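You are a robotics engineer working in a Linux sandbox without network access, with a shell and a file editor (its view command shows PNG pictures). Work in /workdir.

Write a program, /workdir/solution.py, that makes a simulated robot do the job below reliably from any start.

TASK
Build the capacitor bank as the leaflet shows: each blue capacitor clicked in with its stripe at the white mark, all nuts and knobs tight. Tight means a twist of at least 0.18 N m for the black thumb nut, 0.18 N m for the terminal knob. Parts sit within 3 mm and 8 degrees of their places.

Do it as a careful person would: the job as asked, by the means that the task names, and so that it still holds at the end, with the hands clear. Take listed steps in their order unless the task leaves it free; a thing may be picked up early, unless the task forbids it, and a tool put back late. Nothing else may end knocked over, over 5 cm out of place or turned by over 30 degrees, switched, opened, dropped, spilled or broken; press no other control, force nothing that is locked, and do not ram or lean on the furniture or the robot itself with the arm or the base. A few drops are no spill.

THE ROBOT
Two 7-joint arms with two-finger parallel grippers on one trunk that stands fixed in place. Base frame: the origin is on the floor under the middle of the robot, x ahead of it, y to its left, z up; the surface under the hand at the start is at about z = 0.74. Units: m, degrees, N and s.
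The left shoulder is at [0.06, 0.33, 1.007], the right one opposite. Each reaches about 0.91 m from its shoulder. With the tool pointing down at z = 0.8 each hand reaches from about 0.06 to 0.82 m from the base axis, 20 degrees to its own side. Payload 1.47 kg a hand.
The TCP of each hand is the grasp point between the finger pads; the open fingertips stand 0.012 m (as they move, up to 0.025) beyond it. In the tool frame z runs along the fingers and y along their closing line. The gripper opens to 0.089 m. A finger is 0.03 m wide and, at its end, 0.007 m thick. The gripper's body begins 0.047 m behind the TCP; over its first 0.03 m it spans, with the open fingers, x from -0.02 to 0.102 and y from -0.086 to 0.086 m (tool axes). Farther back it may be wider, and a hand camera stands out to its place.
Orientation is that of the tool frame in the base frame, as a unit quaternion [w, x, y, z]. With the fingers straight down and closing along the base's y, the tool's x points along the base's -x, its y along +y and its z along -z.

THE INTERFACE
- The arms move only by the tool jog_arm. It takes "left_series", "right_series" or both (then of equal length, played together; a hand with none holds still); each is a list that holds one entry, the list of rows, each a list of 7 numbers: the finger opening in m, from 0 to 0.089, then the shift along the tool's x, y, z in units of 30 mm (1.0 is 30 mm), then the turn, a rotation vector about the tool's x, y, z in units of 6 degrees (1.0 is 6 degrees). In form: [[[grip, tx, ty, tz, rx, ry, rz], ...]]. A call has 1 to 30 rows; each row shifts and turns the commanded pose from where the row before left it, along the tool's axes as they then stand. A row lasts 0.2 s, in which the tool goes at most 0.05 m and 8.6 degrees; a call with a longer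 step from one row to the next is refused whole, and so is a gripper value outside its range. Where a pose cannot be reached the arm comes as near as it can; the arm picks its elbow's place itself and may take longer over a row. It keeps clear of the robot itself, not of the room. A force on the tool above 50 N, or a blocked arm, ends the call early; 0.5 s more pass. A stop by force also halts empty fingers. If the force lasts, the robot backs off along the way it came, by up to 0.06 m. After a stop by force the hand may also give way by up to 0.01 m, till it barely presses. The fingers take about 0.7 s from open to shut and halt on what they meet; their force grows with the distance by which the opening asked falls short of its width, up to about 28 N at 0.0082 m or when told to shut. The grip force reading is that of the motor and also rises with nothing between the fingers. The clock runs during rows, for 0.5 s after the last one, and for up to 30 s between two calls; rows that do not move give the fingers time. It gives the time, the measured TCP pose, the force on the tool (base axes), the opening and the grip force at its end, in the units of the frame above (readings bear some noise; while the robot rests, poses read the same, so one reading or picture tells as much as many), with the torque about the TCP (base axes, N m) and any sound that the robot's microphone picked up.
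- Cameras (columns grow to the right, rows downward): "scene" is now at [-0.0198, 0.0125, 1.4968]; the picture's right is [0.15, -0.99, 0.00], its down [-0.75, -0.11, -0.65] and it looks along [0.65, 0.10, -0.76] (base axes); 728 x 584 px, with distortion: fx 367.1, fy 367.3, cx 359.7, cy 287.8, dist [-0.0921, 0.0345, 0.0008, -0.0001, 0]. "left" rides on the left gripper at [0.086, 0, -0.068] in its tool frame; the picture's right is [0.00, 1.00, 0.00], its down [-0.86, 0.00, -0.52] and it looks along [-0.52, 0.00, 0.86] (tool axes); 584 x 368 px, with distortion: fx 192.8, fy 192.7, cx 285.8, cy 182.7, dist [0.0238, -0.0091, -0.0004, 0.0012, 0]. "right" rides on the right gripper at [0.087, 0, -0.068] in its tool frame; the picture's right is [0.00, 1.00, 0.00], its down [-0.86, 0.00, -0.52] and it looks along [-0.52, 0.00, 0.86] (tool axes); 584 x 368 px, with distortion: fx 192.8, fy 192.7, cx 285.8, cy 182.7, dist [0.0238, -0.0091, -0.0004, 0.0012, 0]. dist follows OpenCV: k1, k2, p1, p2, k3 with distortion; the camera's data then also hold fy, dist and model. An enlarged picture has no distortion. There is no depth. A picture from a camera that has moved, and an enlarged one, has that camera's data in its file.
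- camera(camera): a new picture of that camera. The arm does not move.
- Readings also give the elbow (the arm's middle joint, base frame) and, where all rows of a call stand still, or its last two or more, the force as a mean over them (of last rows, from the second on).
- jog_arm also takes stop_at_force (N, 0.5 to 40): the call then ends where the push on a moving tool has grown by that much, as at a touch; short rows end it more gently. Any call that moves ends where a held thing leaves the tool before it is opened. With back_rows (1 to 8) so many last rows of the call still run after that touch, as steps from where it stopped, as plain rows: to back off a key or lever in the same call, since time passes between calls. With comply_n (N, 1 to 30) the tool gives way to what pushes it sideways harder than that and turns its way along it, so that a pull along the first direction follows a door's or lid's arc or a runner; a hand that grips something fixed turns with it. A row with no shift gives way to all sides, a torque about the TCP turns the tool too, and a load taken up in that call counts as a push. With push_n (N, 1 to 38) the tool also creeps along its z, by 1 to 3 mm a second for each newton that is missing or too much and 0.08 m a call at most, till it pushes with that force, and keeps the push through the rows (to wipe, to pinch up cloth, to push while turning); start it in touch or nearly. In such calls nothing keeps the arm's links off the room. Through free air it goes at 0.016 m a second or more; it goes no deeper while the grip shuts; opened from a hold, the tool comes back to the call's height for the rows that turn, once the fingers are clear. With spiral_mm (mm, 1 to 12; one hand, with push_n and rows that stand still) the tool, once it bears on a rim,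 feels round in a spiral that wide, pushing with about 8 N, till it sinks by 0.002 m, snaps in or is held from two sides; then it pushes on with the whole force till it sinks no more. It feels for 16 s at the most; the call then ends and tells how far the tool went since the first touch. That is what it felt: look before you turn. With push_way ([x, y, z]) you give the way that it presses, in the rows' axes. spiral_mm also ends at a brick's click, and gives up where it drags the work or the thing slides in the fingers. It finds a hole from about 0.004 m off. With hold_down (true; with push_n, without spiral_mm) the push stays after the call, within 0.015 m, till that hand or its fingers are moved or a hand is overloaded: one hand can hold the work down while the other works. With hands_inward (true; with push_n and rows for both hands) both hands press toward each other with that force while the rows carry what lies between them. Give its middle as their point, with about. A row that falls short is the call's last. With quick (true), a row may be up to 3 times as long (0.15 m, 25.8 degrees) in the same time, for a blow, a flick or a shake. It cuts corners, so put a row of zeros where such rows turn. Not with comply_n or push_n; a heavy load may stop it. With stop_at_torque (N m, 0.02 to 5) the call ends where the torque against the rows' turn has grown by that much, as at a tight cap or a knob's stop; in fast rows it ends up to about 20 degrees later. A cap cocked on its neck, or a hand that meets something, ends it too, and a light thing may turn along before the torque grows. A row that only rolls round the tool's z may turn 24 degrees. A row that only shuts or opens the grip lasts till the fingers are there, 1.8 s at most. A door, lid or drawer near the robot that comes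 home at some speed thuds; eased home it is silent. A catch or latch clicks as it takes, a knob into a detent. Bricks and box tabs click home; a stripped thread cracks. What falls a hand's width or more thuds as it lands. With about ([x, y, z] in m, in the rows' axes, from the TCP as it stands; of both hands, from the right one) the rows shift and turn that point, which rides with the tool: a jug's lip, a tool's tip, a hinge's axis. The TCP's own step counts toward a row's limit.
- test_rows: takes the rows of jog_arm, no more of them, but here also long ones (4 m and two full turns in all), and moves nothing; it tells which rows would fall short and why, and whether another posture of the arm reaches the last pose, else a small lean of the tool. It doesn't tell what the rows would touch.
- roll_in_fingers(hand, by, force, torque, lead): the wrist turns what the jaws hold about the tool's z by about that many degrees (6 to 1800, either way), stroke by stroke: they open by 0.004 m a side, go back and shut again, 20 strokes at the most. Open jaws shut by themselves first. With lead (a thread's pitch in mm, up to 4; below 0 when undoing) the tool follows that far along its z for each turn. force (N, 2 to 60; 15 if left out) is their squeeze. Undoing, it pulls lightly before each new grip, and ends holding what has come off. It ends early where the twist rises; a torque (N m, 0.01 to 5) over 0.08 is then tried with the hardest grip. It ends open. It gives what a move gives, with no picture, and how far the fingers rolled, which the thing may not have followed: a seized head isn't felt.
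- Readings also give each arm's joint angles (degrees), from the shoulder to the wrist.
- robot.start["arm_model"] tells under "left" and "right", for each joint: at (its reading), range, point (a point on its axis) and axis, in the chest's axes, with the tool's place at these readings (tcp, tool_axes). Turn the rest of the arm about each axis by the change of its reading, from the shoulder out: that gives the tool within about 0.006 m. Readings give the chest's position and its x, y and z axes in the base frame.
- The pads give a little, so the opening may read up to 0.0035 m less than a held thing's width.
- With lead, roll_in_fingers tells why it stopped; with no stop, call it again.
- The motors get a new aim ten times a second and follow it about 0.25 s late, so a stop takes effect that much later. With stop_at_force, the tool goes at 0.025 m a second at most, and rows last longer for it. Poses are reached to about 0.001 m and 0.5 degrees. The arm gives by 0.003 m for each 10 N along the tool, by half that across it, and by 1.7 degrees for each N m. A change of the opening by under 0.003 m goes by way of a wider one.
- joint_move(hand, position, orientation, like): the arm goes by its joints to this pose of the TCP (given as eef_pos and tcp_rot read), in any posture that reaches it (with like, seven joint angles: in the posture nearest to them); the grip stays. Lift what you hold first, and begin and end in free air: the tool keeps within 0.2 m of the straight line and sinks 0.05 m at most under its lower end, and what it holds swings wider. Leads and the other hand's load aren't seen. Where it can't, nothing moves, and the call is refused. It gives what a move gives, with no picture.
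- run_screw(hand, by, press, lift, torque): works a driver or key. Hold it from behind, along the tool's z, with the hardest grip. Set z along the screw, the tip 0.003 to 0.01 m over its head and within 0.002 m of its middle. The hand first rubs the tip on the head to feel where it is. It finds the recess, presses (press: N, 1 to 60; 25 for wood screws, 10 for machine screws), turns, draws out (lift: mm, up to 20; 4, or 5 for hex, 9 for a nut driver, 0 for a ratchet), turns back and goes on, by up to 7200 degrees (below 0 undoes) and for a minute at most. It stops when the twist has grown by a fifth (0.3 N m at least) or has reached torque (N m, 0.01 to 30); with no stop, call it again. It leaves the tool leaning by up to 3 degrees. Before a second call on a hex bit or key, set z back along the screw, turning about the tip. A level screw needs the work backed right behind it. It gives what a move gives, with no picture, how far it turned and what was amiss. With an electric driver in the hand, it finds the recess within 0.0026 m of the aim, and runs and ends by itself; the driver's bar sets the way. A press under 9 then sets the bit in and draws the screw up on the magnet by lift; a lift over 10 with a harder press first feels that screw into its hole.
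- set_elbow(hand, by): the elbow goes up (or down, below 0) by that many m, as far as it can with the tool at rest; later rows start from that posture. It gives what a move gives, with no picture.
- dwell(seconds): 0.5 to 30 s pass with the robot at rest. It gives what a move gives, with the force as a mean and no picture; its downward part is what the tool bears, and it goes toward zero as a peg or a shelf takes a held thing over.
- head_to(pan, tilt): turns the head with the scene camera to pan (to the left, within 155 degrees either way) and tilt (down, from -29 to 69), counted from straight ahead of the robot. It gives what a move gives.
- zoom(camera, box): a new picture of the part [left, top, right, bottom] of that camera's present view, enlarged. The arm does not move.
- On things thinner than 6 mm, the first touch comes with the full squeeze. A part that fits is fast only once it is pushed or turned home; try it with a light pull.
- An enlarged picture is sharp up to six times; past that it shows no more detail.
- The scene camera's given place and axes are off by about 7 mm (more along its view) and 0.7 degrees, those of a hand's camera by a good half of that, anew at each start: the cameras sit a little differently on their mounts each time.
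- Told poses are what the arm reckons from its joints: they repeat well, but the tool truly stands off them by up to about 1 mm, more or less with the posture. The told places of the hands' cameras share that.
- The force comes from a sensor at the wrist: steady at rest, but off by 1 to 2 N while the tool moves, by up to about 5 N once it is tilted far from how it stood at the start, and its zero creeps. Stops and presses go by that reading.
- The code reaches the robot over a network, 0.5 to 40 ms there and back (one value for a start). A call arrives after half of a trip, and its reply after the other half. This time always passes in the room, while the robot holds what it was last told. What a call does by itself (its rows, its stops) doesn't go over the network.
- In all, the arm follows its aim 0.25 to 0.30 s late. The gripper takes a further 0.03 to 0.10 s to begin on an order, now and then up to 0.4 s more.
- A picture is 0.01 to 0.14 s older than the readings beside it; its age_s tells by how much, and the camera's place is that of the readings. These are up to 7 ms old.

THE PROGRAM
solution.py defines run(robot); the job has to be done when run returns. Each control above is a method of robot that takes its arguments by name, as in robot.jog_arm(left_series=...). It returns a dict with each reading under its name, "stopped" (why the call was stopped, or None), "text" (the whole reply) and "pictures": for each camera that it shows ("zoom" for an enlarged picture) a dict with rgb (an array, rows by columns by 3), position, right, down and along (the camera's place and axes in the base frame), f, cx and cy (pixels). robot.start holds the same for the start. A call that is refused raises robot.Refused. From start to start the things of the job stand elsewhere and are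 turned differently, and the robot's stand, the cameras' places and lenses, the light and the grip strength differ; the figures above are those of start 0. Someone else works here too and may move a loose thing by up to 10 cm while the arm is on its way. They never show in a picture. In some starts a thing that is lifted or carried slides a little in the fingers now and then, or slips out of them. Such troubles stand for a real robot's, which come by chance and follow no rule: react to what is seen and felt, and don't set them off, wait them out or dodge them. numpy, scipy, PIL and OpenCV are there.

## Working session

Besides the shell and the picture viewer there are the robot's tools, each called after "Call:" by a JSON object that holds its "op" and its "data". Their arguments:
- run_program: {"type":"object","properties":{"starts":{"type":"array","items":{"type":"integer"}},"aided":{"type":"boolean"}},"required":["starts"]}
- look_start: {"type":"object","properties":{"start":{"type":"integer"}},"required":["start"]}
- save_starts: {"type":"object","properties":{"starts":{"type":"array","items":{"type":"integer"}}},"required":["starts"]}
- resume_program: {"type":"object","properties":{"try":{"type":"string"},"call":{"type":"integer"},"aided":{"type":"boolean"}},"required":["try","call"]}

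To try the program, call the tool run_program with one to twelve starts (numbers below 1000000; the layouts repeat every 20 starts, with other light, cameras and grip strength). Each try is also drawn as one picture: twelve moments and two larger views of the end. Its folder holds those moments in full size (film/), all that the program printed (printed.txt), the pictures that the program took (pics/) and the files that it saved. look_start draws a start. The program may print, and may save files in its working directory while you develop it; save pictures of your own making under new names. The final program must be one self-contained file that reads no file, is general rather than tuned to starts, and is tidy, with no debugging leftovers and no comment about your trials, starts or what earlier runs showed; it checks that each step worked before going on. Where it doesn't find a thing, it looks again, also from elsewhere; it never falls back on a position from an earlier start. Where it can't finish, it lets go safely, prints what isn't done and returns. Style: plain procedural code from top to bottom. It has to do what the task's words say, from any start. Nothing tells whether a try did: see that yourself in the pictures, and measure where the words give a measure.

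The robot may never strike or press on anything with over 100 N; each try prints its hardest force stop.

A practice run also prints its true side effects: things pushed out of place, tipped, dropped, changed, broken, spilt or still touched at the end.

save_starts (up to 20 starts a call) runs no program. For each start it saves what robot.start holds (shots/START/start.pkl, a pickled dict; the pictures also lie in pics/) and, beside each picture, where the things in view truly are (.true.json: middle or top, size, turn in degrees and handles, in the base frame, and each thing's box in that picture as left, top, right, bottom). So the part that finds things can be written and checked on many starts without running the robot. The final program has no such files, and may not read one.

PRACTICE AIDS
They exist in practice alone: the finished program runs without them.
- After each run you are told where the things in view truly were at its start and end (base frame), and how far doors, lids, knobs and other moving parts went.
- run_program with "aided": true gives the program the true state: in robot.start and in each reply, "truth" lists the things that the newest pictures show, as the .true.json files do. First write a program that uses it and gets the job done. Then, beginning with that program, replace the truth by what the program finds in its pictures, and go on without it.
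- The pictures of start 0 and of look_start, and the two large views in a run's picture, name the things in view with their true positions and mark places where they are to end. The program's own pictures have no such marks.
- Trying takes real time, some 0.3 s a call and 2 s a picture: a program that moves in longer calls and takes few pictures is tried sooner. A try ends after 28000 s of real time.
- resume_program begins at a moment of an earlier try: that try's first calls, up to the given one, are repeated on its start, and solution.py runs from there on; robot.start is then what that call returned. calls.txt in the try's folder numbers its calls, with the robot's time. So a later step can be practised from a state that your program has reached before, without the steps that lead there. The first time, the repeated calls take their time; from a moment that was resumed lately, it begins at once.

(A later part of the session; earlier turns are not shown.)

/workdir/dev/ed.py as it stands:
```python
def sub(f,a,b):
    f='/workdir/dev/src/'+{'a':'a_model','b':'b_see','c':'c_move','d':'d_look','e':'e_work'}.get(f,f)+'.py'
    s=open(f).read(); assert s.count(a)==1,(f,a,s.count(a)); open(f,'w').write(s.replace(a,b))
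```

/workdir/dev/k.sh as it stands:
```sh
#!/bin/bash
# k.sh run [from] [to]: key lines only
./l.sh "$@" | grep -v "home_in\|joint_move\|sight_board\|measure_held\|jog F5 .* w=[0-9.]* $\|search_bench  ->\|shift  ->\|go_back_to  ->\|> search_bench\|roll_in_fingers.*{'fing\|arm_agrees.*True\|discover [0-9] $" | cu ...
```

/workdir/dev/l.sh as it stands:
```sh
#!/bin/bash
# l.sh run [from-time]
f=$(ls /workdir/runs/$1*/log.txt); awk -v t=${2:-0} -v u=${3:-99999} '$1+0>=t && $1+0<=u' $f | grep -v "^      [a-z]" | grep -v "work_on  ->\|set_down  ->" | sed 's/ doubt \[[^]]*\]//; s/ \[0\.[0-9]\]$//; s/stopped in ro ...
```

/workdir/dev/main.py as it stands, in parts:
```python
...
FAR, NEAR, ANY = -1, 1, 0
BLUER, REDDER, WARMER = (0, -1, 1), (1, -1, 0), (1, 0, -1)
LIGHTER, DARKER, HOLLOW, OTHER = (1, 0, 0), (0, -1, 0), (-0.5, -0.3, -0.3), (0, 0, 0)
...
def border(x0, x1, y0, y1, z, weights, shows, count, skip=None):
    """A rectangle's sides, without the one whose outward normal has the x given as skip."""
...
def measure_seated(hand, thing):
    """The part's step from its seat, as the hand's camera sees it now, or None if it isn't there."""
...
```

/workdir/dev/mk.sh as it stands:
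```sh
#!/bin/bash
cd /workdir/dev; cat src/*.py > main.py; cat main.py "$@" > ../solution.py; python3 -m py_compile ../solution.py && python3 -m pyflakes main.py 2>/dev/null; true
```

```bash
cd /workdir/dev; cat > e_.py <<'E'
from ed import sub
sub('a','''border(-106, 106, -20, 20, 9.7, WARMER, FAR, 20) + border(-106, 106, -20, 20, 0.3, WARMER, NEAR, 20)''','''border(-106, 106, -20, 20, 9.7, OTHER, FAR, 20) + border(-106, 106, -20, 20, 0.3, OTHER, NEAR, 20)''')
E
PYTHONPATH=. python3 e_.py; for r in /workdir/runs/03[13]*; do echo -n "$(basename $r) "; awk '/ take /{k=$0; sub(/.* take (left|right) /,"",k); sub(/\(.*/,"",k); n=0} /home_in/{n++} / put_in /{if(n>1)printf "%s@%s x%d; ",k,$1,n} END{print ""}' $r/log.txt; done; ./l.sh 033_start15 | grep -v joint_move | grep -A22 "take .* strap" | cut -c1-170
```

```text
031_start12 capacitor@373.3 x2; 
031_start5 
031_start6 snubber@978.9 x2; 
031_start9 
033_start10 nut@512.4 x3; 
033_start13 
033_start14 blue bar@740.9 x2; 
033_start15 strap@272.0 x2; 
033_start16 capacitor@346.7 x2; 
033_start17 blue knob@1128.9 x2; 
033_start19 
033_start2 blue bar@1013.0 x2; 
033_start20 
033_start7 
  239.3 # 48 take left strap(411.6,-31.2,0|-101.4,0) (0,0,25.9|0,180) 40 14 -> None w=40.0
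  241.8 # 49 measure_held left 2 -> True [0.5, 0.7, 26.2, -0.1, -0.2, -0.1]best 0.70 TRUTH d=[-0.6, 1.7, -0.3] dyaw=-0.1 tilt=0
  241.8 # 50 sight_board view -> True (582.6,55.9,0|-90.2,0)share 0.76
  243.5 # 50    home_in off [-0.43, -0.3] miss [0.77, 0.8, -0.3]
  245.9 # 50    jog F5 at (610.3,54.6,93.4|-90,179.9) F=[-0.5, 0, 1.1] w=40.0 touch
  248.1 # 50    jog_arm {'push_n': 5} at (610.5,54.5,93.4|-90.1,179.7) F=[-0.3, 0.6, 4.0] w=40.0 
  248.1 # 51 measure_held left 2 -> True [-1.1, 0.7, 26.2, -0.1, -0.1, 0.0]best 0.65 TRUTH d=[-1.2, -0.7, 3.2] dyaw=-0.1 tilt=0
  249.1 # 52 measure_held left 2 -> True [1.2, 0.6, 26.3, -0.1, -3.1, -0.1]best 0.51 TRUTH d=[-1.1, 2.9, 2.8] dyaw=0.0 tilt=0
  249.1 # 53 sight_board view -> True (582.6,56.1,0|-90.2,0)share 0.75
  250.9 # 53    home_in off [0.32, -1.13] miss [0.12, -0.93, 3.6]
  252.8 # 53    jog F5 at (609.6,55.4,96.3|-90.3,177.2) F=[0.4, 2.6, -1.8] w=40.0 touch
  254.9 # 53    jog_arm {'push_n': 5} at (610.1,55,93.9|-90,177.7) F=[-0.9, 4.3, 2.9] w=40.0 
  254.9 # 54 measure_held left 2 -> True [0.5, 0.6, 26.2, -0.1, 0.3, 0.2]best 0.37 TRUTH d=[-0.5, 0.6, 2.7] dyaw=-0.2 tilt=1
  272.0 # 54    jog_arm {'push_n': 8, 'spiral_mm': 3} at (606.5,56,91.4|-90.9,174) F=[1.5, 4.7, 5.7] w=40.0  {'the left tool went since the first touch': [-0.0036, 0.0011
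  272.0 # 54 put_in left (0,27,64|0,0) -> None under 65.3 [1.2]
  276.6 # 55 sight_board view -> True (578.9,56.2,0|-91.3,0)share 0.49
  276.6 # 56 measure_seated left strap(605.9,55.6,64|-91.3,0) -> [0.78, 0.26, 2.05, 0.29, -0.92, 0.09] best 0.68
  276.6 # 56 > work_on nut (-92,27,74|0,0)
  278.2 # 57 sight_board view False -> True (579,55,0|-91.2,0)share 0.75
  278.2 # 58 inspect left nut(732.3,-127.3,0|-28.9,0) None -> True  TRUTH d=[-0.7, 1.7, 0.0] dyaw=-163.9 tilt=0 share 0.85
  278.2 # 58 > shift nut(732.3,-127.3,0|-28.9,0) (-92,27,74|0,0)
  278.2 # 58 arm_agrees left [(727.2,-126.1,90.2|-13.9,140),(727.2,-126.1,30.2|-13.9,140),(700,250,90.2|0,140),(700,250,30.2|0,140)] -> True 
  285.7 # 58    jog F5 at (727.6,-125.5,30.2|-13.9,139.9) F=[-0.2, -0.2, 0.5] w=42.0 
```

```bash
cd /workdir/dev; cat > e_.py <<'E'
from ed import sub
sub('e','''        step = None if stopped else measure_seated(hand, thing)''','''        step = None if "twist" in str(stopped) else measure_seated(hand, thing)''')
E
PYTHONPATH=. python3 e_.py; ./mk.sh harness.py inject.py
```

```text
(no output)
```

Call:
{"op": "run_program", "data": {"starts": [40,42,47,50,51,53,54,55,56,57,58,59], "aided": true}}

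```text
start 40: the program ran to its end; ended at 1482 s after 619 calls; force stops 0; side effects: none; picture: runs/034_start40/film.png
truly, at the start (base frame, m): link board middle [0.617, 0.078, 0.781], turned -99.0 degrees; hold-down strap middle [0.45, 0.026, 0.745], turned -84.0 degrees; sleeved bus bar middle [0.478, 0.437, 0.757], turned -96.0 degrees; sleeved bus bar middle [0.475, -0.252, 0.757], turned 122.0 degrees; snubber capacitor middle [0.606, -0.188, 0.757], turned 96.0 degrees; link capacitor middle [0.671, 0.321, 0.765], turned -4.0 degrees; link capacitor middle [0.812, 0.374, 0.765], turned 93.0 degrees; link capacitor middle [0.76, 0.284, 0.765], turned 41.0 degrees; link capacitor middle [0.625, 0.254, 0.765], turned 129.0 degrees; link capacitor middle [0.528, 0.252, 0.765], turned 26.0 degrees; link capacitor middle [0.539, 0.344, 0.765], turned 57.0 degrees; black thumb nut middle [0.72, -0.095, 0.748], turned 118.0 degrees; terminal knob middle [0.813, -0.309, 0.751], turned -155.0 degrees; black thumb nut middle [0.767, -0.259, 0.748], turned 112.0 degrees; terminal knob middle [0.627, -0.293, 0.751], turned 136.0 degrees
truly, at the end (base frame, m): link board middle [0.617, 0.077, 0.781], turned -99.0 degrees; hold-down strap middle [0.643, 0.073, 0.809], turned -99.0 degrees; sleeved bus bar middle [0.562, 0.16, 0.791], turned 81.0 degrees; sleeved bus bar middle [0.539, 0.016, 0.791], turned -100.0 degrees; snubber capacitor middle [0.551, 0.089, 0.772], turned -99.0 degrees; link capacitor middle [0.612, 0.078, 0.779], turned -98.0 degrees; link capacitor middle [0.682, 0.12, 0.779], turned -99.0 degrees; link capacitor middle [0.62, 0.129, 0.779], turned -99.0 degrees; link capacitor middle [0.665, 0.017, 0.779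], turned -99.0 degrees; link capacitor middle [0.604, 0.027, 0.779], turned -99.0 degrees; link capacitor middle [0.673, 0.068, 0.779], turned -99.0 degrees; black thumb nut middle [0.657, 0.164, 0.822], turned -55.0 degrees; terminal knob middle [0.557, 0.131, 0.791], turned -51.0 degrees; black thumb nut middle [0.628, -0.018, 0.822], turned 106.0 degrees; terminal knob middle [0.543, 0.046, 0.791], turned 138.0 degrees
Setback: the capacitor slipped out
Setback: the nut slipped out
Setback: the red bar slipped out
Setback: the snubber slipped out
Setback: the red knob slipped out
Setback: the red knob slipped out
The capacitor bank is built.
sim 1482.1 pics 147

start 42: the program ran to its end; ended at 2336 s after 1243 calls; force stops 0; side effects: none; picture: runs/034_start42/film.png
truly, at the start (base frame, m): link board middle [0.647, -0.085, 0.781], turned -92.0 degrees; hold-down strap middle [0.46, -0.258, 0.745], turned 104.0 degrees; sleeved bus bar middle [0.504, 0.217, 0.757], turned 140.0 degrees; sleeved bus bar middle [0.521, 0.112, 0.757], turned 83.0 degrees; snubber capacitor middle [0.57, -0.354, 0.757], turned 89.0 degrees; link capacitor middle [0.702, 0.083, 0.765], turned -88.0 degrees; link capacitor middle [0.711, 0.19, 0.765], turned -71.0 degrees; link capacitor middle [0.726, 0.274, 0.765], turned 94.0 degrees; link capacitor middle [0.488, -0.015, 0.765], turned 96.0 degrees; link capacitor middle [0.651, 0.221, 0.765], turned -78.0 degrees; link capacitor middle [0.565, 0.35, 0.765], turned -152.0 degrees; black thumb nut middle [0.671, -0.254, 0.748], turned -60.0 degrees; terminal knob middle [0.744, -0.45, 0.751], turned -144.0 degrees; black thumb nut middle [0.739, -0.256, 0.748], turned -79.0 degrees; terminal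 knob middle [0.653, -0.34, 0.751], turned -39.0 degrees
truly, at the end (base frame, m): link board middle [0.625, -0.099, 0.781], turned -93.0 degrees; hold-down strap middle [0.651, -0.101, 0.809], turned 87.0 degrees; sleeved bus bar middle [0.56, -0.024, 0.791], turned 87.0 degrees; sleeved bus bar middle [0.554, -0.168, 0.791], turned -93.0 degrees; snubber capacitor middle [0.557, -0.095, 0.772], turned -93.0 degrees; link capacitor middle [0.679, -0.154, 0.779], turned -93.0 degrees; link capacitor middle [0.682, -0.102, 0.779], turned -93.0 degrees; link capacitor middle [0.684, -0.05, 0.779], turned -93.0 degrees; link capacitor middle [0.617, -0.151, 0.779], turned -93.0 degrees; link capacitor middle [0.62, -0.099, 0.779], turned -93.0 degrees; link capacitor middle [0.622, -0.047, 0.779], turned -92.0 degrees; black thumb nut middle [0.655, -0.008, 0.822], turned -17.0 degrees; terminal knob middle [0.559, -0.053, 0.791], turned -137.0 degrees; black thumb nut middle [0.647, -0.192, 0.822], turned 111.0 degrees; terminal knob middle [0.592, -0.122, 0.769], turned 147.0 degrees
Setback: the capacitor slipped out
Setback: the capacitor slipped out
Setback: the strap slipped out
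Setback: the strap slipped out
Setback: the nut slipped out
Setback: the nut slipped out
Setback: the nut slipped out
Setback: the nut slipped out
Setback: the nut slipped out
Setback: the nut slipped out
Setback: the blue bar sits badly in the fingers
Setback: the blue knob slipped out
Setback: the blue knob slipped out
Setback: the blue knob slipped out
Setback: the blue knob slipped out
Setback: no grip frees the blue knob
Setback: no grip frees the blue knob
Setback: no grip frees the blue knob
given up
sim 2335.8 pics 334

start 47: the program ran to its end; ended at 1020 s after 550 calls; force stops 0; side effects: none; picture: runs/034_start47/film.png
truly, at the start (base frame, m): link board middle [0.589, 0.055, 0.781], turned -92.0 degrees; hold-down strap middle [0.412, 0.121, 0.745], turned -75.0 degrees; sleeved bus bar middle [0.437, 0.35, 0.757], turned 119.0 degrees; sleeved bus bar middle [0.421, -0.355, 0.757], turned 65.0 degrees; snubber capacitor middle [0.492, -0.153, 0.757], turned 70.0 degrees; link capacitor middle [0.635, 0.237, 0.765], turned -20.0 degrees; link capacitor middle [0.757, 0.358, 0.765], turned 56.0 degrees; link capacitor middle [0.665, 0.363, 0.765], turned 116.0 degrees; link capacitor middle [0.474, 0.267, 0.765], turned -113.0 degrees; link capacitor middle [0.587, 0.321, 0.765], turned -88.0 degrees; link capacitor middle [0.639, 0.453, 0.765], turned -77.0 degrees; black thumb nut middle [0.582, -0.096, 0.748], turned -8.0 degrees; terminal knob middle [0.77, -0.299, 0.751], turned -43.0 degrees; black thumb nut middle [0.582, -0.142, 0.748], turned -2.0 degrees; terminal knob middle [0.589, -0.222, 0.751], turned 17.0 degrees
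truly, at the end (base frame, m): link board middle [0.589, 0.05, 0.781], turned -92.0 degrees; hold-down strap middle [0.616, 0.049, 0.809], turned -92.0 degrees; sleeved bus bar middle [0.437, 0.35, 0.757], turned 119.0 degrees; sleeved bus bar middle [0.421, -0.355, 0.757], turned 65.0 degrees; snubber capacitor middle [0.492, -0.153, 0.757], turned 70.0 degrees; link capacitor middle [0.644, -0.004, 0.779], turned -92.0 degrees; link capacitor middle [0.586, 0.102, 0.779], turned -92.0 degrees; link capacitor middle [0.646, 0.048, 0.779], turned -92.0 degrees; link capacitor middle [0.583, -0.002, 0.779], turned -92.0 degrees; link capacitor middle [0.584, 0.05, 0.779], turned -92.0 degrees; link capacitor middle [0.648, 0.1, 0.779], turned -92.0 degrees; black thumb nut middle [0.618, 0.141, 0.822], turned -12.0 degrees; terminal knob middle [0.77, -0.299, 0.751], turned -43.0 degrees; black thumb nut middle [0.761, -0.021, 0.751], turned 124.0 degrees; terminal knob middle [0.589, -0.222, 0.751], turned 17.0 degrees
Setback: the fingers did not get the capacitor
Setback: the capacitor slipped out
Setback: the capacitor slipped out
Setback: the strap slipped out
Setback: the nut slipped out
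Setback: the nut slipped out
Setback: the nut slipped out
Setback: the nut does not sit right
Setback: no grip frees the nut
Setback: the fingers did not get the nut
given up
sim 1020.4 pics 141

start 50: the program ran to its end; ended at 1471 s after 621 calls; force stops 0; side effects: none; picture: runs/034_start50/film.png
truly, at the start (base frame, m): link board middle [0.521, 0.07, 0.781], turned -87.0 degrees; hold-down strap middle [0.337, 0.063, 0.745], turned -91.0 degrees; sleeved bus bar middle [0.685, 0.464, 0.757], turned -19.0 degrees; sleeved bus bar middle [0.612, -0.229, 0.757], turned 78.0 degrees; snubber capacitor middle [0.393, -0.274, 0.757], turned 151.0 degrees; link capacitor middle [0.618, 0.242, 0.765], turned -81.0 degrees; link capacitor middle [0.728, 0.277, 0.765], turned 158.0 degrees; link capacitor middle [0.633, 0.381, 0.765], turned 82.0 degrees; link capacitor middle [0.371, 0.26, 0.765], turned -166.0 degrees; link capacitor middle [0.556, 0.288, 0.765], turned -26.0 degrees; link capacitor middle [0.414, 0.428, 0.765], turned -106.0 degrees; black thumb nut middle [0.419, -0.107, 0.748], turned -123.0 degrees; terminal knob middle [0.553, -0.273, 0.751], turned 35.0 degrees; black thumb nut middle [0.559, -0.147, 0.748], turned 61.0 degrees; terminal knob middle [0.445, -0.413, 0.751], turned -2.0 degrees; leaflet middle [0.814, -0.016, 0.873], turned -107.0 degrees
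truly, at the end (base frame, m): link board middle [0.518, 0.069, 0.781], turned -88.0 degrees; hold-down strap middle [0.545, 0.07, 0.809], turned -88.0 degrees; sleeved bus bar middle [0.447, 0.139, 0.791], turned 93.0 degrees; sleeved bus bar middle [0.454, -0.006, 0.791], turned -87.0 degrees; snubber capacitor middle [0.45, 0.066, 0.772], turned -88.0 degrees; link capacitor middle [0.516, 0.017, 0.779], turned -88.0 degrees; link capacitor middle [0.575, 0.072, 0.779], turned -87.0 degrees; link capacitor middle [0.511, 0.121, 0.779], turned -87.0 degrees; link capacitor middle [0.513, 0.069, 0.779], turned -87.0 degrees; link capacitor middle [0.578, 0.02, 0.779], turned -87.0 degrees; link capacitor middle [0.573, 0.124, 0.779], turned -87.0 degrees; black thumb nut middle [0.548, -0.021, 0.822], turned 1.0 degrees; terminal knob middle [0.449, 0.109, 0.791], turned -75.0 degrees; black thumb nut middle [0.54, 0.162, 0.822], turned 45.0 degrees; terminal knob middle [0.452, 0.024, 0.791], turned 16.0 degrees
Setback: the capacitor slipped out
Setback: the capacitor slipped out
Setback: the strap slipped out
Setback: the nut slipped out
Setback: the nut slipped out
Setback: the red bar slipped out
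Setback: the snubber slipped out
Setback: the snubber slipped out
Setback: the red knob slipped out
Setback: the red knob slipped out
The capacitor bank is built.
sim 1471.1 pics 157

start 51: the program ran to its end; ended at 1040 s after 816 calls; force stops 0; side effects: none; picture: runs/034_start51/film.png
truly, at the start (base frame, m): link board middle [0.564, -0.004, 0.781], turned -93.0 degrees; hold-down strap middle [0.397, 0.071, 0.745], turned -97.0 degrees; sleeved bus bar middle [0.49, 0.2, 0.757], turned 63.0 degrees; sleeved bus bar middle [0.396, -0.277, 0.757], turned -4.0 degrees; snubber capacitor middle [0.536, -0.223, 0.757], turned 164.0 degrees; link capacitor middle [0.643, 0.176, 0.765], turned -95.0 degrees; link capacitor middle [0.616, 0.246, 0.765], turned 113.0 degrees; link capacitor middle [0.644, 0.326, 0.765], turned 95.0 degrees; link capacitor middle [0.583, 0.176, 0.765], turned -13.0 degrees; link capacitor middle [0.494, 0.353, 0.765], turned 61.0 degrees; link capacitor middle [0.571, 0.381, 0.765], turned -88.0 degrees; black thumb nut middle [0.698, -0.225, 0.748], turned 31.0 degrees; terminal knob middle [0.599, -0.317, 0.751], turned -16.0 degrees; black thumb nut middle [0.643, -0.233, 0.748], turned 177.0 degrees; terminal knob middle [0.512, -0.309, 0.751], turned -129.0 degrees; leaflet middle [0.821, 0.067, 0.873], turned -99.0 degrees
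truly, at the end (base frame, m): link board middle [0.565, -0.003, 0.781], turned -93.0 degrees; hold-down strap middle [0.591, -0.006, 0.809], turned -93.0 degrees; sleeved bus bar middle [0.49, 0.2, 0.757], turned 63.0 degrees; sleeved bus bar middle [0.396, -0.277, 0.757], turned -4.0 degrees; snubber capacitor middle [0.536, -0.223, 0.757], turned 164.0 degrees; link capacitor middle [0.557, -0.055, 0.779], turned -93.0 degrees; link capacitor middle [0.622, -0.006, 0.779], turned -93.0 degrees; link capacitor middle [0.56, -0.003, 0.779], turned -93.0 degrees; link capacitor middle [0.619, -0.058, 0.779], turned -94.0 degrees; link capacitor middle [0.624, 0.045, 0.779], turned -92.0 degrees; link capacitor middle [0.563, 0.049, 0.779], turned -93.0 degrees; black thumb nut middle [0.596, 0.087, 0.822], turned 26.0 degrees; terminal knob middle [0.599, -0.317, 0.751], turned -16.0 degrees; black thumb nut middle [0.404, -0.164, 0.753], turned -69.0 degrees; terminal knob middle [0.512, -0.309, 0.751], turned -129.0 degrees
Setback: the capacitor slipped out
Setback: the nut slipped out
Setback: the right hand did not get through: None
Setback: the right hand did not get through: None
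Setback: it found no way there; nothing moved
Setback: it found no way there; nothing moved
Setback: it found no way there; nothing moved
Setback: the nut slipped out
given up
sim 1040.1 pics 125

start 53: the program ran to its end; ended at 1328 s after 511 calls; force stops 0; side effects: none; picture: runs/034_start53/film.png
truly, at the start (base frame, m): link board middle [0.628, 0.108, 0.781], turned -88.0 degrees; hold-down strap middle [0.441, 0.108, 0.745], turned -84.0 degrees; sleeved bus bar middle [0.462, 0.289, 0.757], turned -93.0 degrees; sleeved bus bar middle [0.552, -0.14, 0.757], turned 65.0 degrees; snubber capacitor middle [0.637, -0.058, 0.757], turned 166.0 degrees; link capacitor middle [0.675, 0.304, 0.765], turned -82.0 degrees; link capacitor middle [0.797, 0.322, 0.765], turned -164.0 degrees; link capacitor middle [0.606, 0.487, 0.765], turned 113.0 degrees; link capacitor middle [0.606, 0.264, 0.765], turned -168.0 degrees; link capacitor middle [0.522, 0.276, 0.765], turned -77.0 degrees; link capacitor middle [0.587, 0.346, 0.765], turned 17.0 degrees; black thumb nut middle [0.774, -0.126, 0.748], turned -117.0 degrees; terminal knob middle [0.673, -0.273, 0.751], turned 7.0 degrees; black thumb nut middle [0.625, -0.14, 0.748], turned 35.0 degrees; terminal knob middle [0.631, -0.192, 0.751], turned 119.0 degrees
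truly, at the end (base frame, m): link board middle [0.622, 0.1, 0.781], turned -88.0 degrees; hold-down strap middle [0.648, 0.1, 0.809], turned -88.0 degrees; sleeved bus bar middle [0.552, 0.17, 0.791], turned 92.0 degrees; sleeved bus bar middle [0.555, 0.025, 0.791], turned -88.0 degrees; snubber capacitor middle [0.553, 0.097, 0.772], turned -88.0 degrees; link capacitor middle [0.617, 0.1, 0.779], turned -88.0 degrees; link capacitor middle [0.677, 0.153, 0.779], turned -89.0 degrees; link capacitor middle [0.615, 0.152, 0.779], turned -88.0 degrees; link capacitor middle [0.68, 0.05, 0.779], turned -88.0 degrees; link capacitor middle [0.618, 0.048, 0.779], turned -88.0 degrees; link capacitor middle [0.679, 0.101, 0.779], turned -89.0 degrees; black thumb nut middle [0.645, 0.193, 0.822], turned -113.0 degrees; terminal knob middle [0.552, 0.141, 0.791], turned 16.0 degrees; black thumb nut middle [0.65, 0.009, 0.822], turned -7.0 degrees; terminal knob middle [0.555, 0.055, 0.791], turned 116.0 degrees
Setback: the capacitor slipped out
Setback: the capacitor slipped out
Setback: the strap slipped out
Setback: the fingers did not get the nut
Setback: the snubber slipped out
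The capacitor bank is built.
sim 1327.9 pics 132

start 54: the program ran to its end; ended at 1124 s after 624 calls; force stops 0; side effects: cb nut1 is still touched; picture: runs/034_start54/film.png
truly, at the start (base frame, m): link board middle [0.406, 0.172, 0.781], turned 92.0 degrees; hold-down strap middle [0.258, 0.105, 0.745], turned -88.0 degrees; sleeved bus bar middle [0.342, 0.466, 0.757], turned -171.0 degrees; sleeved bus bar middle [0.295, -0.112, 0.757], turned -10.0 degrees; snubber capacitor middle [0.462, -0.041, 0.757], turned 120.0 degrees; link capacitor middle [0.437, 0.415, 0.765], turned 120.0 degrees; link capacitor middle [0.712, 0.429, 0.765], turned 13.0 degrees; link capacitor middle [0.627, 0.548, 0.765], turned 53.0 degrees; link capacitor middle [0.315, 0.332, 0.765], turned -85.0 degrees; link capacitor middle [0.422, 0.489, 0.765], turned 161.0 degrees; link capacitor middle [0.551, 0.514, 0.765], turned 63.0 degrees; black thumb nut middle [0.539, 0.016, 0.748], turned 101.0 degrees; terminal knob middle [0.454, -0.259, 0.751], turned -120.0 degrees; black thumb nut middle [0.441, -0.176, 0.748], turned 46.0 degrees; terminal knob middle [0.375, -0.057, 0.751], turned -121.0 degrees; leaflet middle [0.693, 0.145, 0.873], turned -97.0 degrees
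truly, at the end (base frame, m): link board middle [0.405, 0.173, 0.781], turned 92.0 degrees; hold-down strap middle [0.38, 0.171, 0.809], turned -88.0 degrees; sleeved bus bar middle [0.342, 0.466, 0.757], turned -171.0 degrees; sleeved bus bar middle [0.295, -0.112, 0.757], turned -10.0 degrees; snubber capacitor middle [0.462, -0.041, 0.757], turned 120.0 degrees; link capacitor middle [0.411, 0.121, 0.779], turned 92.0 degrees; link capacitor middle [0.408, 0.225, 0.779], turned 92.0 degrees; link capacitor middle [0.41, 0.173, 0.779], turned 92.0 degrees; link capacitor middle [0.35, 0.119, 0.779], turned 92.0 degrees; link capacitor middle [0.348, 0.171, 0.779], turned 91.0 degrees; link capacitor middle [0.346, 0.223, 0.779], turned 92.0 degrees; black thumb nut middle [0.382, 0.08, 0.822], turned 89.0 degrees; terminal knob middle [0.454, -0.259, 0.751], turned -120.0 degrees; black thumb nut middle [0.045, 0.089, 0.753], turned -180.0 degrees; terminal knob middle [0.375, -0.057, 0.751], turned -121.0 degrees; leaflet middle [0.693, 0.145, 0.873], turned -97.0 degrees
Setback: the capacitor slipped out
Setback: the capacitor slipped out
Setback: the nut slipped out
given up
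sim 1124.1 pics 187

start 55: the program ran to its end; ended at 1421 s after 562 calls; force stops 0; side effects: none; picture: runs/034_start55/film.png
truly, at the start (base frame, m): link board middle [0.583, 0.055, 0.781], turned -90.0 degrees; hold-down strap middle [0.412, -0.033, 0.745], turned -101.0 degrees; sleeved bus bar middle [0.449, 0.362, 0.757], turned -103.0 degrees; sleeved bus bar middle [0.477, -0.23, 0.757], turned -8.0 degrees; snubber capacitor middle [0.541, -0.137, 0.757], turned -70.0 degrees; link capacitor middle [0.673, 0.272, 0.765], turned -101.0 degrees; link capacitor middle [0.627, 0.366, 0.765], turned 148.0 degrees; link capacitor middle [0.693, 0.517, 0.765], turned -32.0 degrees; link capacitor middle [0.462, 0.237, 0.765], turned -93.0 degrees; link capacitor middle [0.525, 0.313, 0.765], turned -39.0 degrees; link capacitor middle [0.591, 0.281, 0.765], turned -158.0 degrees; black thumb nut middle [0.733, -0.129, 0.748], turned 135.0 degrees; terminal knob middle [0.631, -0.285, 0.751], turned -57.0 degrees; black thumb nut middle [0.755, -0.222, 0.748], turned -43.0 degrees; terminal knob middle [0.61, -0.231, 0.751], turned 158.0 degrees
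truly, at the end (base frame, m): link board middle [0.584, 0.055, 0.781], turned -90.0 degrees; hold-down strap middle [0.61, 0.055, 0.809], turned -90.0 degrees; sleeved bus bar middle [0.516, 0.128, 0.791], turned 90.0 degrees; sleeved bus bar middle [0.516, -0.018, 0.791], turned -91.0 degrees; snubber capacitor middle [0.517, 0.056, 0.772], turned -90.0 degrees; link capacitor middle [0.641, 0.003, 0.779], turned -90.0 degrees; link capacitor middle [0.641, 0.107, 0.779], turned -91.0 degrees; link capacitor middle [0.641, 0.055, 0.779], turned -90.0 degrees; link capacitor middle [0.579, 0.107, 0.779], turned -90.0 degrees; link capacitor middle [0.579, 0.055, 0.779], turned -90.0 degrees; link capacitor middle [0.579, 0.003, 0.779], turned -90.0 degrees; black thumb nut middle [0.61, 0.147, 0.822], turned 106.0 degrees; terminal knob middle [0.516, 0.098, 0.791], turned -49.0 degrees; black thumb nut middle [0.61, -0.037, 0.822], turned -68.0 degrees; terminal knob middle [0.516, 0.012, 0.791], turned 164.0 degrees
Setback: the capacitor slipped out
Setback: the capacitor slipped out
Setback: the capacitor slipped out
Setback: the capacitor slipped out
Setback: the capacitor slipped out
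Setback: the red bar slipped out
Setback: the red bar slipped out
Setback: the snubber slipped out
The capacitor bank is built.
sim 1421.2 pics 141

start 56: the program ran to its end; ended at 2482 s after 1189 calls; force stops 0; side effects: none; picture: runs/034_start56/film.png
truly, at the start (base frame, m): link board middle [0.718, -0.072, 0.781], turned 109.0 degrees; hold-down strap middle [0.535, 0.115, 0.745], turned 96.0 degrees; sleeved bus bar middle [0.546, 0.295, 0.757], turned -168.0 degrees; sleeved bus bar middle [0.543, -0.369, 0.757], turned -54.0 degrees; snubber capacitor middle [0.739, -0.273, 0.757], turned -142.0 degrees; link capacitor middle [0.652, 0.192, 0.765], turned -78.0 degrees; link capacitor middle [0.765, 0.252, 0.765], turned -61.0 degrees; link capacitor middle [0.902, 0.317, 0.765], turned -178.0 degrees; link capacitor middle [0.713, 0.123, 0.765], turned -153.0 degrees; link capacitor middle [0.765, 0.323, 0.765], turned -43.0 degrees; link capacitor middle [0.671, 0.38, 0.765], turned 43.0 degrees; black thumb nut middle [0.836, -0.26, 0.748], turned -63.0 degrees; terminal knob middle [0.655, -0.495, 0.751], turned -157.0 degrees; black thumb nut middle [0.87, -0.327, 0.748], turned -175.0 degrees; terminal knob middle [0.665, -0.361, 0.751], turned 129.0 degrees
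truly, at the end (base frame, m): link board middle [0.628, -0.11, 0.781], turned 110.0 degrees; hold-down strap middle [0.604, -0.12, 0.809], turned 110.0 degrees; sleeved bus bar middle [0.718, -0.154, 0.791], turned -70.0 degrees; sleeved bus bar middle [0.666, -0.018, 0.791], turned 110.0 degrees; snubber capacitor middle [0.693, -0.086, 0.772], turned 110.0 degrees; link capacitor middle [0.651, -0.157, 0.779], turned 111.0 degrees; link capacitor middle [0.557, -0.081, 0.779], turned 110.0 degrees; link capacitor middle [0.615, -0.06, 0.779], turned 109.0 degrees; link capacitor middle [0.593, -0.179, 0.779], turned 111.0 degrees; link capacitor middle [0.633, -0.109, 0.779], turned 110.0 degrees; link capacitor middle [0.575, -0.13, 0.779], turned 111.0 degrees; black thumb nut middle [0.636, -0.206, 0.822], turned 1.0 degrees; terminal knob middle [0.707, -0.127, 0.791], turned -158.0 degrees; black thumb nut middle [0.572, -0.033, 0.822], turned -180.0 degrees; terminal knob middle [0.677, -0.046, 0.791], turned 136.0 degrees
Setback: the capacitor slipped out
Setback: the capacitor slipped out
Setback: the capacitor slipped out
Setback: the capacitor slipped out
Setback: the capacitor slipped out
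Setback: the capacitor does not go in
Setback: the capacitor slipped out
Setback: the nut slipped out
Setback: the nut slipped out
Setback: the nut slipped out
Setback: the nut slipped out
Setback: the nut slipped out
Setback: the red bar slipped out
Setback: the red bar slipped out
Setback: the blue bar slipped out
Setback: the snubber slipped out
Setback: the snubber slipped out
Setback: the snubber slipped out
The capacitor bank is built.
sim 2482.2 pics 269

start 57: the program ran to its end; ended at 1605 s after 679 calls; force stops 0; side effects: none; picture: runs/034_start57/film.png
truly, at the start (base frame, m): link board middle [0.601, -0.021, 0.781], turned -95.0 degrees; hold-down strap middle [0.45, 0.047, 0.745], turned -87.0 degrees; sleeved bus bar middle [0.531, 0.279, 0.757], turned 114.0 degrees; sleeved bus bar middle [0.547, -0.367, 0.757], turned 10.0 degrees; snubber capacitor middle [0.585, -0.238, 0.757], turned -127.0 degrees; link capacitor middle [0.667, 0.158, 0.765], turned -105.0 degrees; link capacitor middle [0.683, 0.285, 0.765], turned -126.0 degrees; link capacitor middle [0.658, 0.453, 0.765], turned 83.0 degrees; link capacitor middle [0.579, 0.176, 0.765], turned -81.0 degrees; link capacitor middle [0.599, 0.266, 0.765], turned -83.0 degrees; link capacitor middle [0.615, 0.333, 0.765], turned 39.0 degrees; black thumb nut middle [0.772, -0.187, 0.748], turned -94.0 degrees; terminal knob middle [0.741, -0.294, 0.751], turned 25.0 degrees; black thumb nut middle [0.842, -0.207, 0.748], turned -114.0 degrees; terminal knob middle [0.666, -0.32, 0.751], turned 164.0 degrees; leaflet middle [0.849, 0.118, 0.873], turned -86.0 degrees
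truly, at the end (base frame, m): link board middle [0.583, -0.039, 0.781], turned -96.0 degrees; hold-down strap middle [0.608, -0.041, 0.809], turned -95.0 degrees; sleeved bus bar middle [0.522, 0.04, 0.791], turned 85.0 degrees; sleeved bus bar middle [0.508, -0.104, 0.791], turned -95.0 degrees; snubber capacitor middle [0.514, -0.033, 0.772], turned -96.0 degrees; link capacitor middle [0.574, -0.09, 0.78], turned -95.0 degrees; link capacitor middle [0.64, -0.044, 0.779], turned -96.0 degrees; link capacitor middle [0.583, 0.014, 0.779], turned -95.0 degrees; link capacitor middle [0.634, -0.096, 0.779], turned -94.0 degrees; link capacitor middle [0.578, -0.038, 0.779], turned -96.0 degrees; link capacitor middle [0.645, 0.008, 0.779], turned -96.0 degrees; black thumb nut middle [0.618, 0.05, 0.822], turned -71.0 degrees; terminal knob middle [0.519, 0.011, 0.791], turned 31.0 degrees; black thumb nut middle [0.6, -0.133, 0.822], turned -160.0 degrees; terminal knob middle [0.511, -0.075, 0.791], turned 161.0 degrees
Setback: the capacitor slipped out
Setback: the nut slipped out
Setback: the blue bar slipped out
Setback: the fingers did not get the snubber
Setback: the snubber slipped out
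Setback: a finger met something by the snubber
Setback: the red knob slipped out
The capacitor bank is built.
sim 1604.9 pics 177

start 58: the program ran to its end; ended at 1369 s after 537 calls; force stops 0; side effects: none; picture: runs/034_start58/film.png
truly, at the start (base frame, m): link board middle [0.634, 0.05, 0.781], turned -90.0 degrees; hold-down strap middle [0.482, 0.013, 0.745], turned -84.0 degrees; sleeved bus bar middle [0.826, 0.374, 0.757], turned -110.0 degrees; sleeved bus bar middle [0.633, -0.154, 0.757], turned -94.0 degrees; snubber capacitor middle [0.485, -0.23, 0.757], turned 84.0 degrees; link capacitor middle [0.673, 0.239, 0.765], turned -51.0 degrees; link capacitor middle [0.725, 0.308, 0.765], turned 161.0 degrees; link capacitor middle [0.515, 0.496, 0.765], turned 9.0 degrees; link capacitor middle [0.495, 0.22, 0.765], turned 25.0 degrees; link capacitor middle [0.609, 0.288, 0.765], turned -66.0 degrees; link capacitor middle [0.526, 0.375, 0.765], turned 90.0 degrees; black thumb nut middle [0.707, -0.122, 0.748], turned -64.0 degrees; terminal knob middle [0.759, -0.323, 0.751], turned 146.0 degrees; black thumb nut middle [0.697, -0.299, 0.748], turned -172.0 degrees; terminal knob middle [0.685, -0.355, 0.751], turned 112.0 degrees
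truly, at the end (base frame, m): link board middle [0.619, 0.056, 0.781], turned -90.0 degrees; hold-down strap middle [0.645, 0.056, 0.809], turned -90.0 degrees; sleeved bus bar middle [0.551, 0.128, 0.791], turned 91.0 degrees; sleeved bus bar middle [0.551, -0.017, 0.791], turned -90.0 degrees; snubber capacitor middle [0.551, 0.057, 0.772], turned -90.0 degrees; link capacitor middle [0.676, 0.004, 0.779], turned -90.0 degrees; link capacitor middle [0.614, 0.056, 0.779], turned -90.0 degrees; link capacitor middle [0.613, 0.108, 0.779], turned -90.0 degrees; link capacitor middle [0.614, 0.004, 0.779], turned -89.0 degrees; link capacitor middle [0.676, 0.056, 0.779], turned -90.0 degrees; link capacitor middle [0.675, 0.108, 0.779], turned -89.0 degrees; black thumb nut middle [0.644, 0.148, 0.822], turned -65.0 degrees; terminal knob middle [0.55, 0.099, 0.791], turned 141.0 degrees; black thumb nut middle [0.645, -0.036, 0.822], turned 77.0 degrees; terminal knob middle [0.551, 0.013, 0.791], turned 119.0 degrees
Setback: the capacitor slipped out
Setback: the capacitor slipped out
Setback: the capacitor slipped out
Setback: the nut slipped out
Setback: no grip frees the nut
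Setback: the red bar slipped out
Setback: the board is not where it was
Setback: the red knob slipped out
The capacitor bank is built.
sim 1368.9 pics 138

start 59: the program ran to its end; ended at 1731 s after 700 calls; force stops 0; side effects: none; picture: runs/034_start59/film.png
truly, at the start (base frame, m): link board middle [0.709, -0.109, 0.781], turned -94.0 degrees; hold-down strap middle [0.485, -0.307, 0.745], turned -94.0 degrees; sleeved bus bar middle [0.508, -0.052, 0.757], turned -48.0 degrees; sleeved bus bar middle [0.564, -0.308, 0.757], turned 92.0 degrees; snubber capacitor middle [0.678, -0.369, 0.757], turned -87.0 degrees; link capacitor middle [0.695, 0.077, 0.765], turned -174.0 degrees; link capacitor middle [0.775, 0.207, 0.765], turned 74.0 degrees; link capacitor middle [0.811, 0.315, 0.765], turned 43.0 degrees; link capacitor middle [0.75, 0.074, 0.765], turned 14.0 degrees; link capacitor middle [0.518, 0.081, 0.765], turned 147.0 degrees; link capacitor middle [0.548, 0.197, 0.765], turned 116.0 degrees; black thumb nut middle [0.748, -0.298, 0.748], turned 72.0 degrees; terminal knob middle [0.702, -0.516, 0.751], turned 155.0 degrees; black thumb nut middle [0.747, -0.355, 0.748], turned 90.0 degrees; terminal knob middle [0.56, -0.425, 0.751], turned 176.0 degrees
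truly, at the end (base frame, m): link board middle [0.65, -0.148, 0.781], turned -95.0 degrees; hold-down strap middle [0.677, -0.15, 0.809], turned -95.0 degrees; sleeved bus bar middle [0.589, -0.07, 0.791], turned 85.0 degrees; sleeved bus bar middle [0.577, -0.215, 0.791], turned -95.0 degrees; snubber capacitor middle [0.583, -0.142, 0.772], turned -95.0 degrees; link capacitor middle [0.703, -0.204, 0.779], turned -95.0 degrees; link capacitor middle [0.65, -0.095, 0.779], turned -96.0 degrees; link capacitor middle [0.712, -0.1, 0.779], turned -95.0 degrees; link capacitor middle [0.707, -0.152, 0.779], turned -97.0 degrees; link capacitor middle [0.641, -0.199, 0.779], turned -95.0 degrees; link capacitor middle [0.645, -0.147, 0.779], turned -92.0 degrees; black thumb nut middle [0.684, -0.058, 0.822], turned 69.0 degrees; terminal knob middle [0.586, -0.099, 0.791], turned 156.0 degrees; black thumb nut middle [0.669, -0.241, 0.822], turned 59.0 degrees; terminal knob middle [0.579, -0.185, 0.791], turned 157.0 degrees
Setback: the capacitor slipped out
Setback: the capacitor slipped out
Setback: the capacitor slipped out
Setback: the capacitor slipped out
Setback: the capacitor slipped out
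Setback: the capacitor slipped out
Setback: the strap slipped out
Setback: the red bar slipped out
Setback: the snubber slipped out
Setback: the red knob slipped out
Setback: the blue knob slipped out
The capacitor bank is built.
sim 1730.7 pics 168
```

```bash
cd /workdir/dev; echo ==47; ./k.sh 034_start47 | awk '/INJECTED DROP nut/{n++} n>=3' | grep -v "arm_agrees\|jog_arm\|jog F\|> work_on\|board_goal" | cut -c1-165 | head -70
```

```text
==47
```

```bash
cd /workdir/dev; echo ==51; ./l.sh 034_start51 | awk '/INJECTED DROP nut/{n++} n>=1' | grep -v "sight_board\|jog_arm\|jog F\|> work_on\|board_goal\|search_bench\|discover [0-9] $" | cut -c1-185 | head -60; echo ==57; ./k.sh 034_start57 0 400 | grep "put_in\|seated\|heard" | cut -c1-150
```

```text
==51
  314.7 # 57 INJECTED DROP nut at (507.4,-125.7,100.2|4.6,179.8) over board False
  314.7 # 57 SETBACK the nut slipped out
  317.6 # 58 discover 1 nut(462,-178.8,0|-20.3,0) TRUTH d=[3, 3.2, -0.0] dyaw=29.7 tilt=180
  330.9 # 62 measure_anyhow right nut(458.8,-182.2,16.5|130.6,177.7) view -> True colour 0.80
  330.9 # 62 inspect right nut(458.8,-182.2,16.5|130.6,177.7) -20.27 -> True  TRUTH d=[-0.3, 0.1, 0.5] dyaw=-179.4 tilt=180 share 0.70 [1.0]
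  330.9 # 62 > shift nut(458.8,-182.2,16.5|130.6,177.7) (-92,27,74|0,0)
  330.9 # 62 arm_agrees right [(447.3,-185.8,87.3|11.7,120),(447.3,-185.8,27.3|11.7,120),(425,-175,91.1|20,165),(425,-175,31.1|20,165)] -> True 
  342.5 # 62 take right nut(458.8,-182.2,16.5|130.6,177.7) (5.1,-10.9,-10.8|114.9,60) 26 16 -> None w=25.8
  342.5 # 62 > set_down right (425,-175,31.1|20,165)
  347.4 # 62    joint_move right drift 110 -> 112 [134.9, -39.1, -108.7, 127.2, -39.8, 63.2, 32.8]
  354.6 # 62    joint_move right drift 104 -> 104 [126.9, -34, -97.3, 124.6, -32.2, 71.1, 29.1]
  354.6 # 62 shift  -> None 
  357.7 # 62    joint_move right drift 127 -> 120 [134.3, -53.6, -100.8, 102.8, -55.2, 73.8, 62.6]
  358.8 # 62    joint_move right drift 120 -> 119 [132.9, -70.4, -88.2, 101.8, -70.4, 87.5, 68.9]
  359.5 # 62    joint_move right drift 119 -> 119 [133, -70.3, -88.3, 101.7, -70.3, 87.6, 68.9]
  359.5 # 64 inspect right nut(698.1,-224.5,0|-59.7,0) -14.42 -> True  TRUTH d=[0.1, 0.5, 0.0] dyaw=-90.7 tilt=0 share 0.85
  362.1 # 64    joint_move right drift 139 -> 139 [147.9, -76.7, -92.1, 72.3, -76.5, 91.9, 59.7]
  363.0 # 64    joint_move right drift 139 -> 139 [147.9, -79.6, -88.2, 72.1, -80.5, 94.7, 60.1]
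  366.6 # 64 take right nut(698.1,-224.5,0|-59.7,0) (0,0,26.9|40,180) 26 14 -> None w=25.5
  371.2 # 64    right hand out of reach, approached as far as the arm can: row 20 (row 20: joint 1 at its end (1 is at the shoulder); short by 0.036 m and 2.0 degrees)[175.5, -76.8, -89
  371.2 # 64 SETBACK the right hand did not get through: None
  371.2 # 64 > set_down right (550,150,26.7|85.2,179.8)
  372.3 # 64    right hand out of reach, approached as far as the arm can: row 2 (row 2: joint 1 at its end (1 is at the shoulder); short by 0.012 m and 7.0 degrees)[175.1, -78.8, -88.2
  372.3 # 64 SETBACK the right hand did not get through: None
  372.3 # 64 > set_down right (425,100,26.7|11.8,179.6)
  375.2 # 64    joint_move right drift 122 -> 122 [171.3, -80.9, -93.2, 100.1, -81.7, 84.9, 79.1]
  382.1 # 64    joint_move right drift 122 -> 122 [171.4, -74.9, -88.3, 98, -74.8, 89, 77.8]
  384.4 # 64    joint_move right drift 121 -> 121 [171.2, -73.7, -88.9, 98.6, -73.8, 88.6, 58.1]
  385.1 # 64    joint_move right drift 121 -> 121 [171.2, -72.6, -89.8, 98.7, -72.7, 87.5, 57.9]
  385.9 # 64    joint_move right drift 121 -> 121 [171.2, -71.6, -90.6, 98.7, -71.9, 86.7, 57.7]
  386.6 # 64    joint_move right drift 121 -> 121 [171.3, -70.7, -91.3, 98.8, -71, 85.8, 57.4]
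  386.6 # 66 inspect right nut(425.2,100.5,0|-32.5,0) 31.85 -> True  TRUTH d=[0.2, -0.5, 0.0] dyaw=-95.5 tilt=0 share 0.88
  389.1 # 66    joint_move right drift 122 -> 122 [171.9, -71.5, -91.1, 97.6, -71.8, 86.6, 41.2]
  389.8 # 66    joint_move right drift 122 -> 122 [171.9, -71.5, -91.1, 97.6, -71.8, 86.6, 41.2]
  393.4 # 66 take right nut(425.2,100.5,0|-32.5,0) (0,0,26.9|80,180) 26 14 -> None w=25.1
  395.4 # 66    right hand out of reach, approached as far as the arm can: row 7 (row 7: joint 1 at its end (1 is at the shoulder); short by 0.043 m and 0.0 degrees)[175.3, -78.4, -89.1
  395.4 # 66 SETBACK the right hand did not get through: None
  395.4 # 66 > set_down right (525,150,27.2|47,179.8)
  396.2 # 66    right hand out of reach, approached as far as the arm can: row 1 (row 1: joint 1 at its end (1 is at the shoulder); short by 0.04 m and 0.0 degrees)[175.5, -78.5, -89.3,
  396.2 # 66 SETBACK the right hand did not get through: None
  396.2 # 66 > set_down right (425,125,27.2|66.7,179.9)
  398.0 # 66    right hand out of reach, approached as far as the arm can: row 6 (row 6: joint 1 at its end (1 is at the shoulder); short by 0.01 m and 1.0 degrees)[175.5, -81.9, -91.8,
  398.0 # 66    REFUSED joint_move it found no way there; nothing moved
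  398.0 # 66 > set_down right (425,125,27.2|66.7,179.9)
  398.9 # 66    REFUSED joint_move it found no way there; nothing moved
  398.9 # 66 > set_down right (425,125,27.2|66.7,179.9)
  399.7 # 66    REFUSED joint_move it found no way there; nothing moved
  399.7 # 66 > set_down right (425,125,27.2|66.7,179.9)
  404.1 # 66    joint_move right drift 125 -> 19 [67.9, 35.9, -19.3, 100.1, 15.8, 46.4, -25.4]
  412.3 # 66    joint_move right drift 20 -> 6 [56.7, 28.1, -6.4, 98, 3.7, 53.7, -17.6]
  413.9 # 68 inspect right nut(425.2,126.5,0|-8.3,0) 86.43 -> True  TRUTH d=[0.2, -0.5, 0.0] dyaw=-90.3 tilt=0 share 0.80
  420.3 # 68 take right nut(425.2,126.5,0|-8.3,0) (0,0,26.9|100,180) 26 14 -> None w=25.5
  422.9 # 69 measure_held right 2 -> True [0.1, 0.2, 27.1, 0.4, -0.4, 100.0]best 0.87 TRUTH d=[-0, -0.5, -0.4] dyaw=-90.0 tilt=0
  423.9 # 70    home_in off [0, 0.0] miss [-0.01, 0.3, -0.3]
  427.6 # 70 put_in right (-92,27,79.8|60,0) -> None under 79.6
  491.0 # 70    roll_in_fingers {'by': 1800} at (595.8,86,104.5|-133.7,179.2) F=[0.2, 0, -0.1] w=38.4  {'fingers rolled': 1100, 'strokes': 7}
  491.0 # 71 measure_seated right nut(596.4,86.4,74|-33.3,0) -> [-0.79, -0.02, 3.04, 0.22, -0.14, 0.0] best 0.89
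  492.6 # 71    home_in off [0.42, -0.34] miss [0.12, -0.44, 0.3]
  552.3 # 71    roll_in_fingers {'by': 1800} at (596.3,86.3,103.1|-134.4,179.7) F=[0.2, 0.1, -0.2] w=38.4  {'fingers rolled': 900, 'strokes': 6}
  552.3 # 72 measure_seated right nut(596.4,86.4,74|-33.3,0) -> [-1.01, -0.08, 1.07, 0.12, -0.16, -0.0] best 0.90
==57
  134.3 # 16    jog_arm {'push_n': 17} at (571.1,-93.3,49.9|-94.8,179.7) F=[-7.8, 6.7, 15.4] w=34.8  {'heard': 'snap'}
  134.3 # 16 put_in left (52,-4,14|0,0) -> None under 13.6
  139.8 # 18 measure_seated left capacitor(570.6,-92.9,14|-94.7,0) -> [0.78, -0.31, 0.57, 0.22, -0.61, 0.0] best 0.67
  194.5 # 24    jog_arm {'push_n': 17} at (633.4,-96.1,50.6|86.3,179.4) F=[-6.3, -3.3, 16.5] w=34.8  {'heard': 'snap'}
  194.5 # 24 put_in right (52,58,14|0,0) -> None under 13.5
  200.0 # 26 measure_seated right capacitor(633.3,-96.3,14|-94.7,0) -> [-0.01, 0.2, 0.39, -0.06, 0.44, 1.0] best 0.68
  229.0 # 30    jog_arm {'push_n': 17} at (575.6,-40.8,50.6|-94.9,179.9) F=[-7.3, 4.3, 15.7] w=34.8  {'heard': 'snap'}
  229.0 # 30 put_in left (0,-4,14|0,0) -> None under 13.9
  234.0 # 32 measure_seated left capacitor(575.1,-41.1,14|-94.7,0) -> [0.93, -0.2, 1.09, 0.34, -0.5, -0.0] best 0.64
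  254.7 # 36    jog_arm {'push_n': 17} at (637.6,-46.4,50.1|-94.8,179.8) F=[-9.6, 6.5, 17.3] w=34.8  {'heard': 'snap'}
  254.7 # 36 put_in left (0,58,14|0,0) -> None under 12.9
  260.0 # 38 measure_seated left capacitor(636.9,-46.4,14|-94.7,0) -> [0.42, -0.1, 0.4, 0.28, -0.27, -0.0] best 0.59
  292.6 # 45    jog_arm {'push_n': 17} at (642.9,6.1,49.3|-95.6,179.7) F=[-7.6, 6.9, 17.1] w=34.8  {'heard': 'snap'}
  292.6 # 45 put_in left (-52,58,14|0,0) -> None under 12.7
  298.1 # 47 measure_seated left capacitor(641.9,4.4,14|-95,0) -> [0.87, -0.28, 0.81, 0.34, -0.64, -0.0] best 0.64
  335.3 # 54    jog F17 at (580.9,10.4,50.4|-94.9,179.9) F=[-1.2, 1.1, -0.8] w=34.8  {'heard': 'snap'}
  335.3 # 54 put_in left (-52,-4,14|0,0) -> None under 13.9
  338.8 # 56 measure_seated left capacitor(579.9,9.9,14|-94.9,0) -> [0.8, -0.09, 1.15, 0.09, -0.44, 1.0] best 0.58
  355.4 # 60 put_in left (0,27,64|180,0) -> None under 64.4
  360.0 # 62 measure_seated left strap(606.9,-44.3,64|85.2,0) -> [0.5, 0.36, 0.27, -0.39, -0.35, 0.02] best 0.82
```

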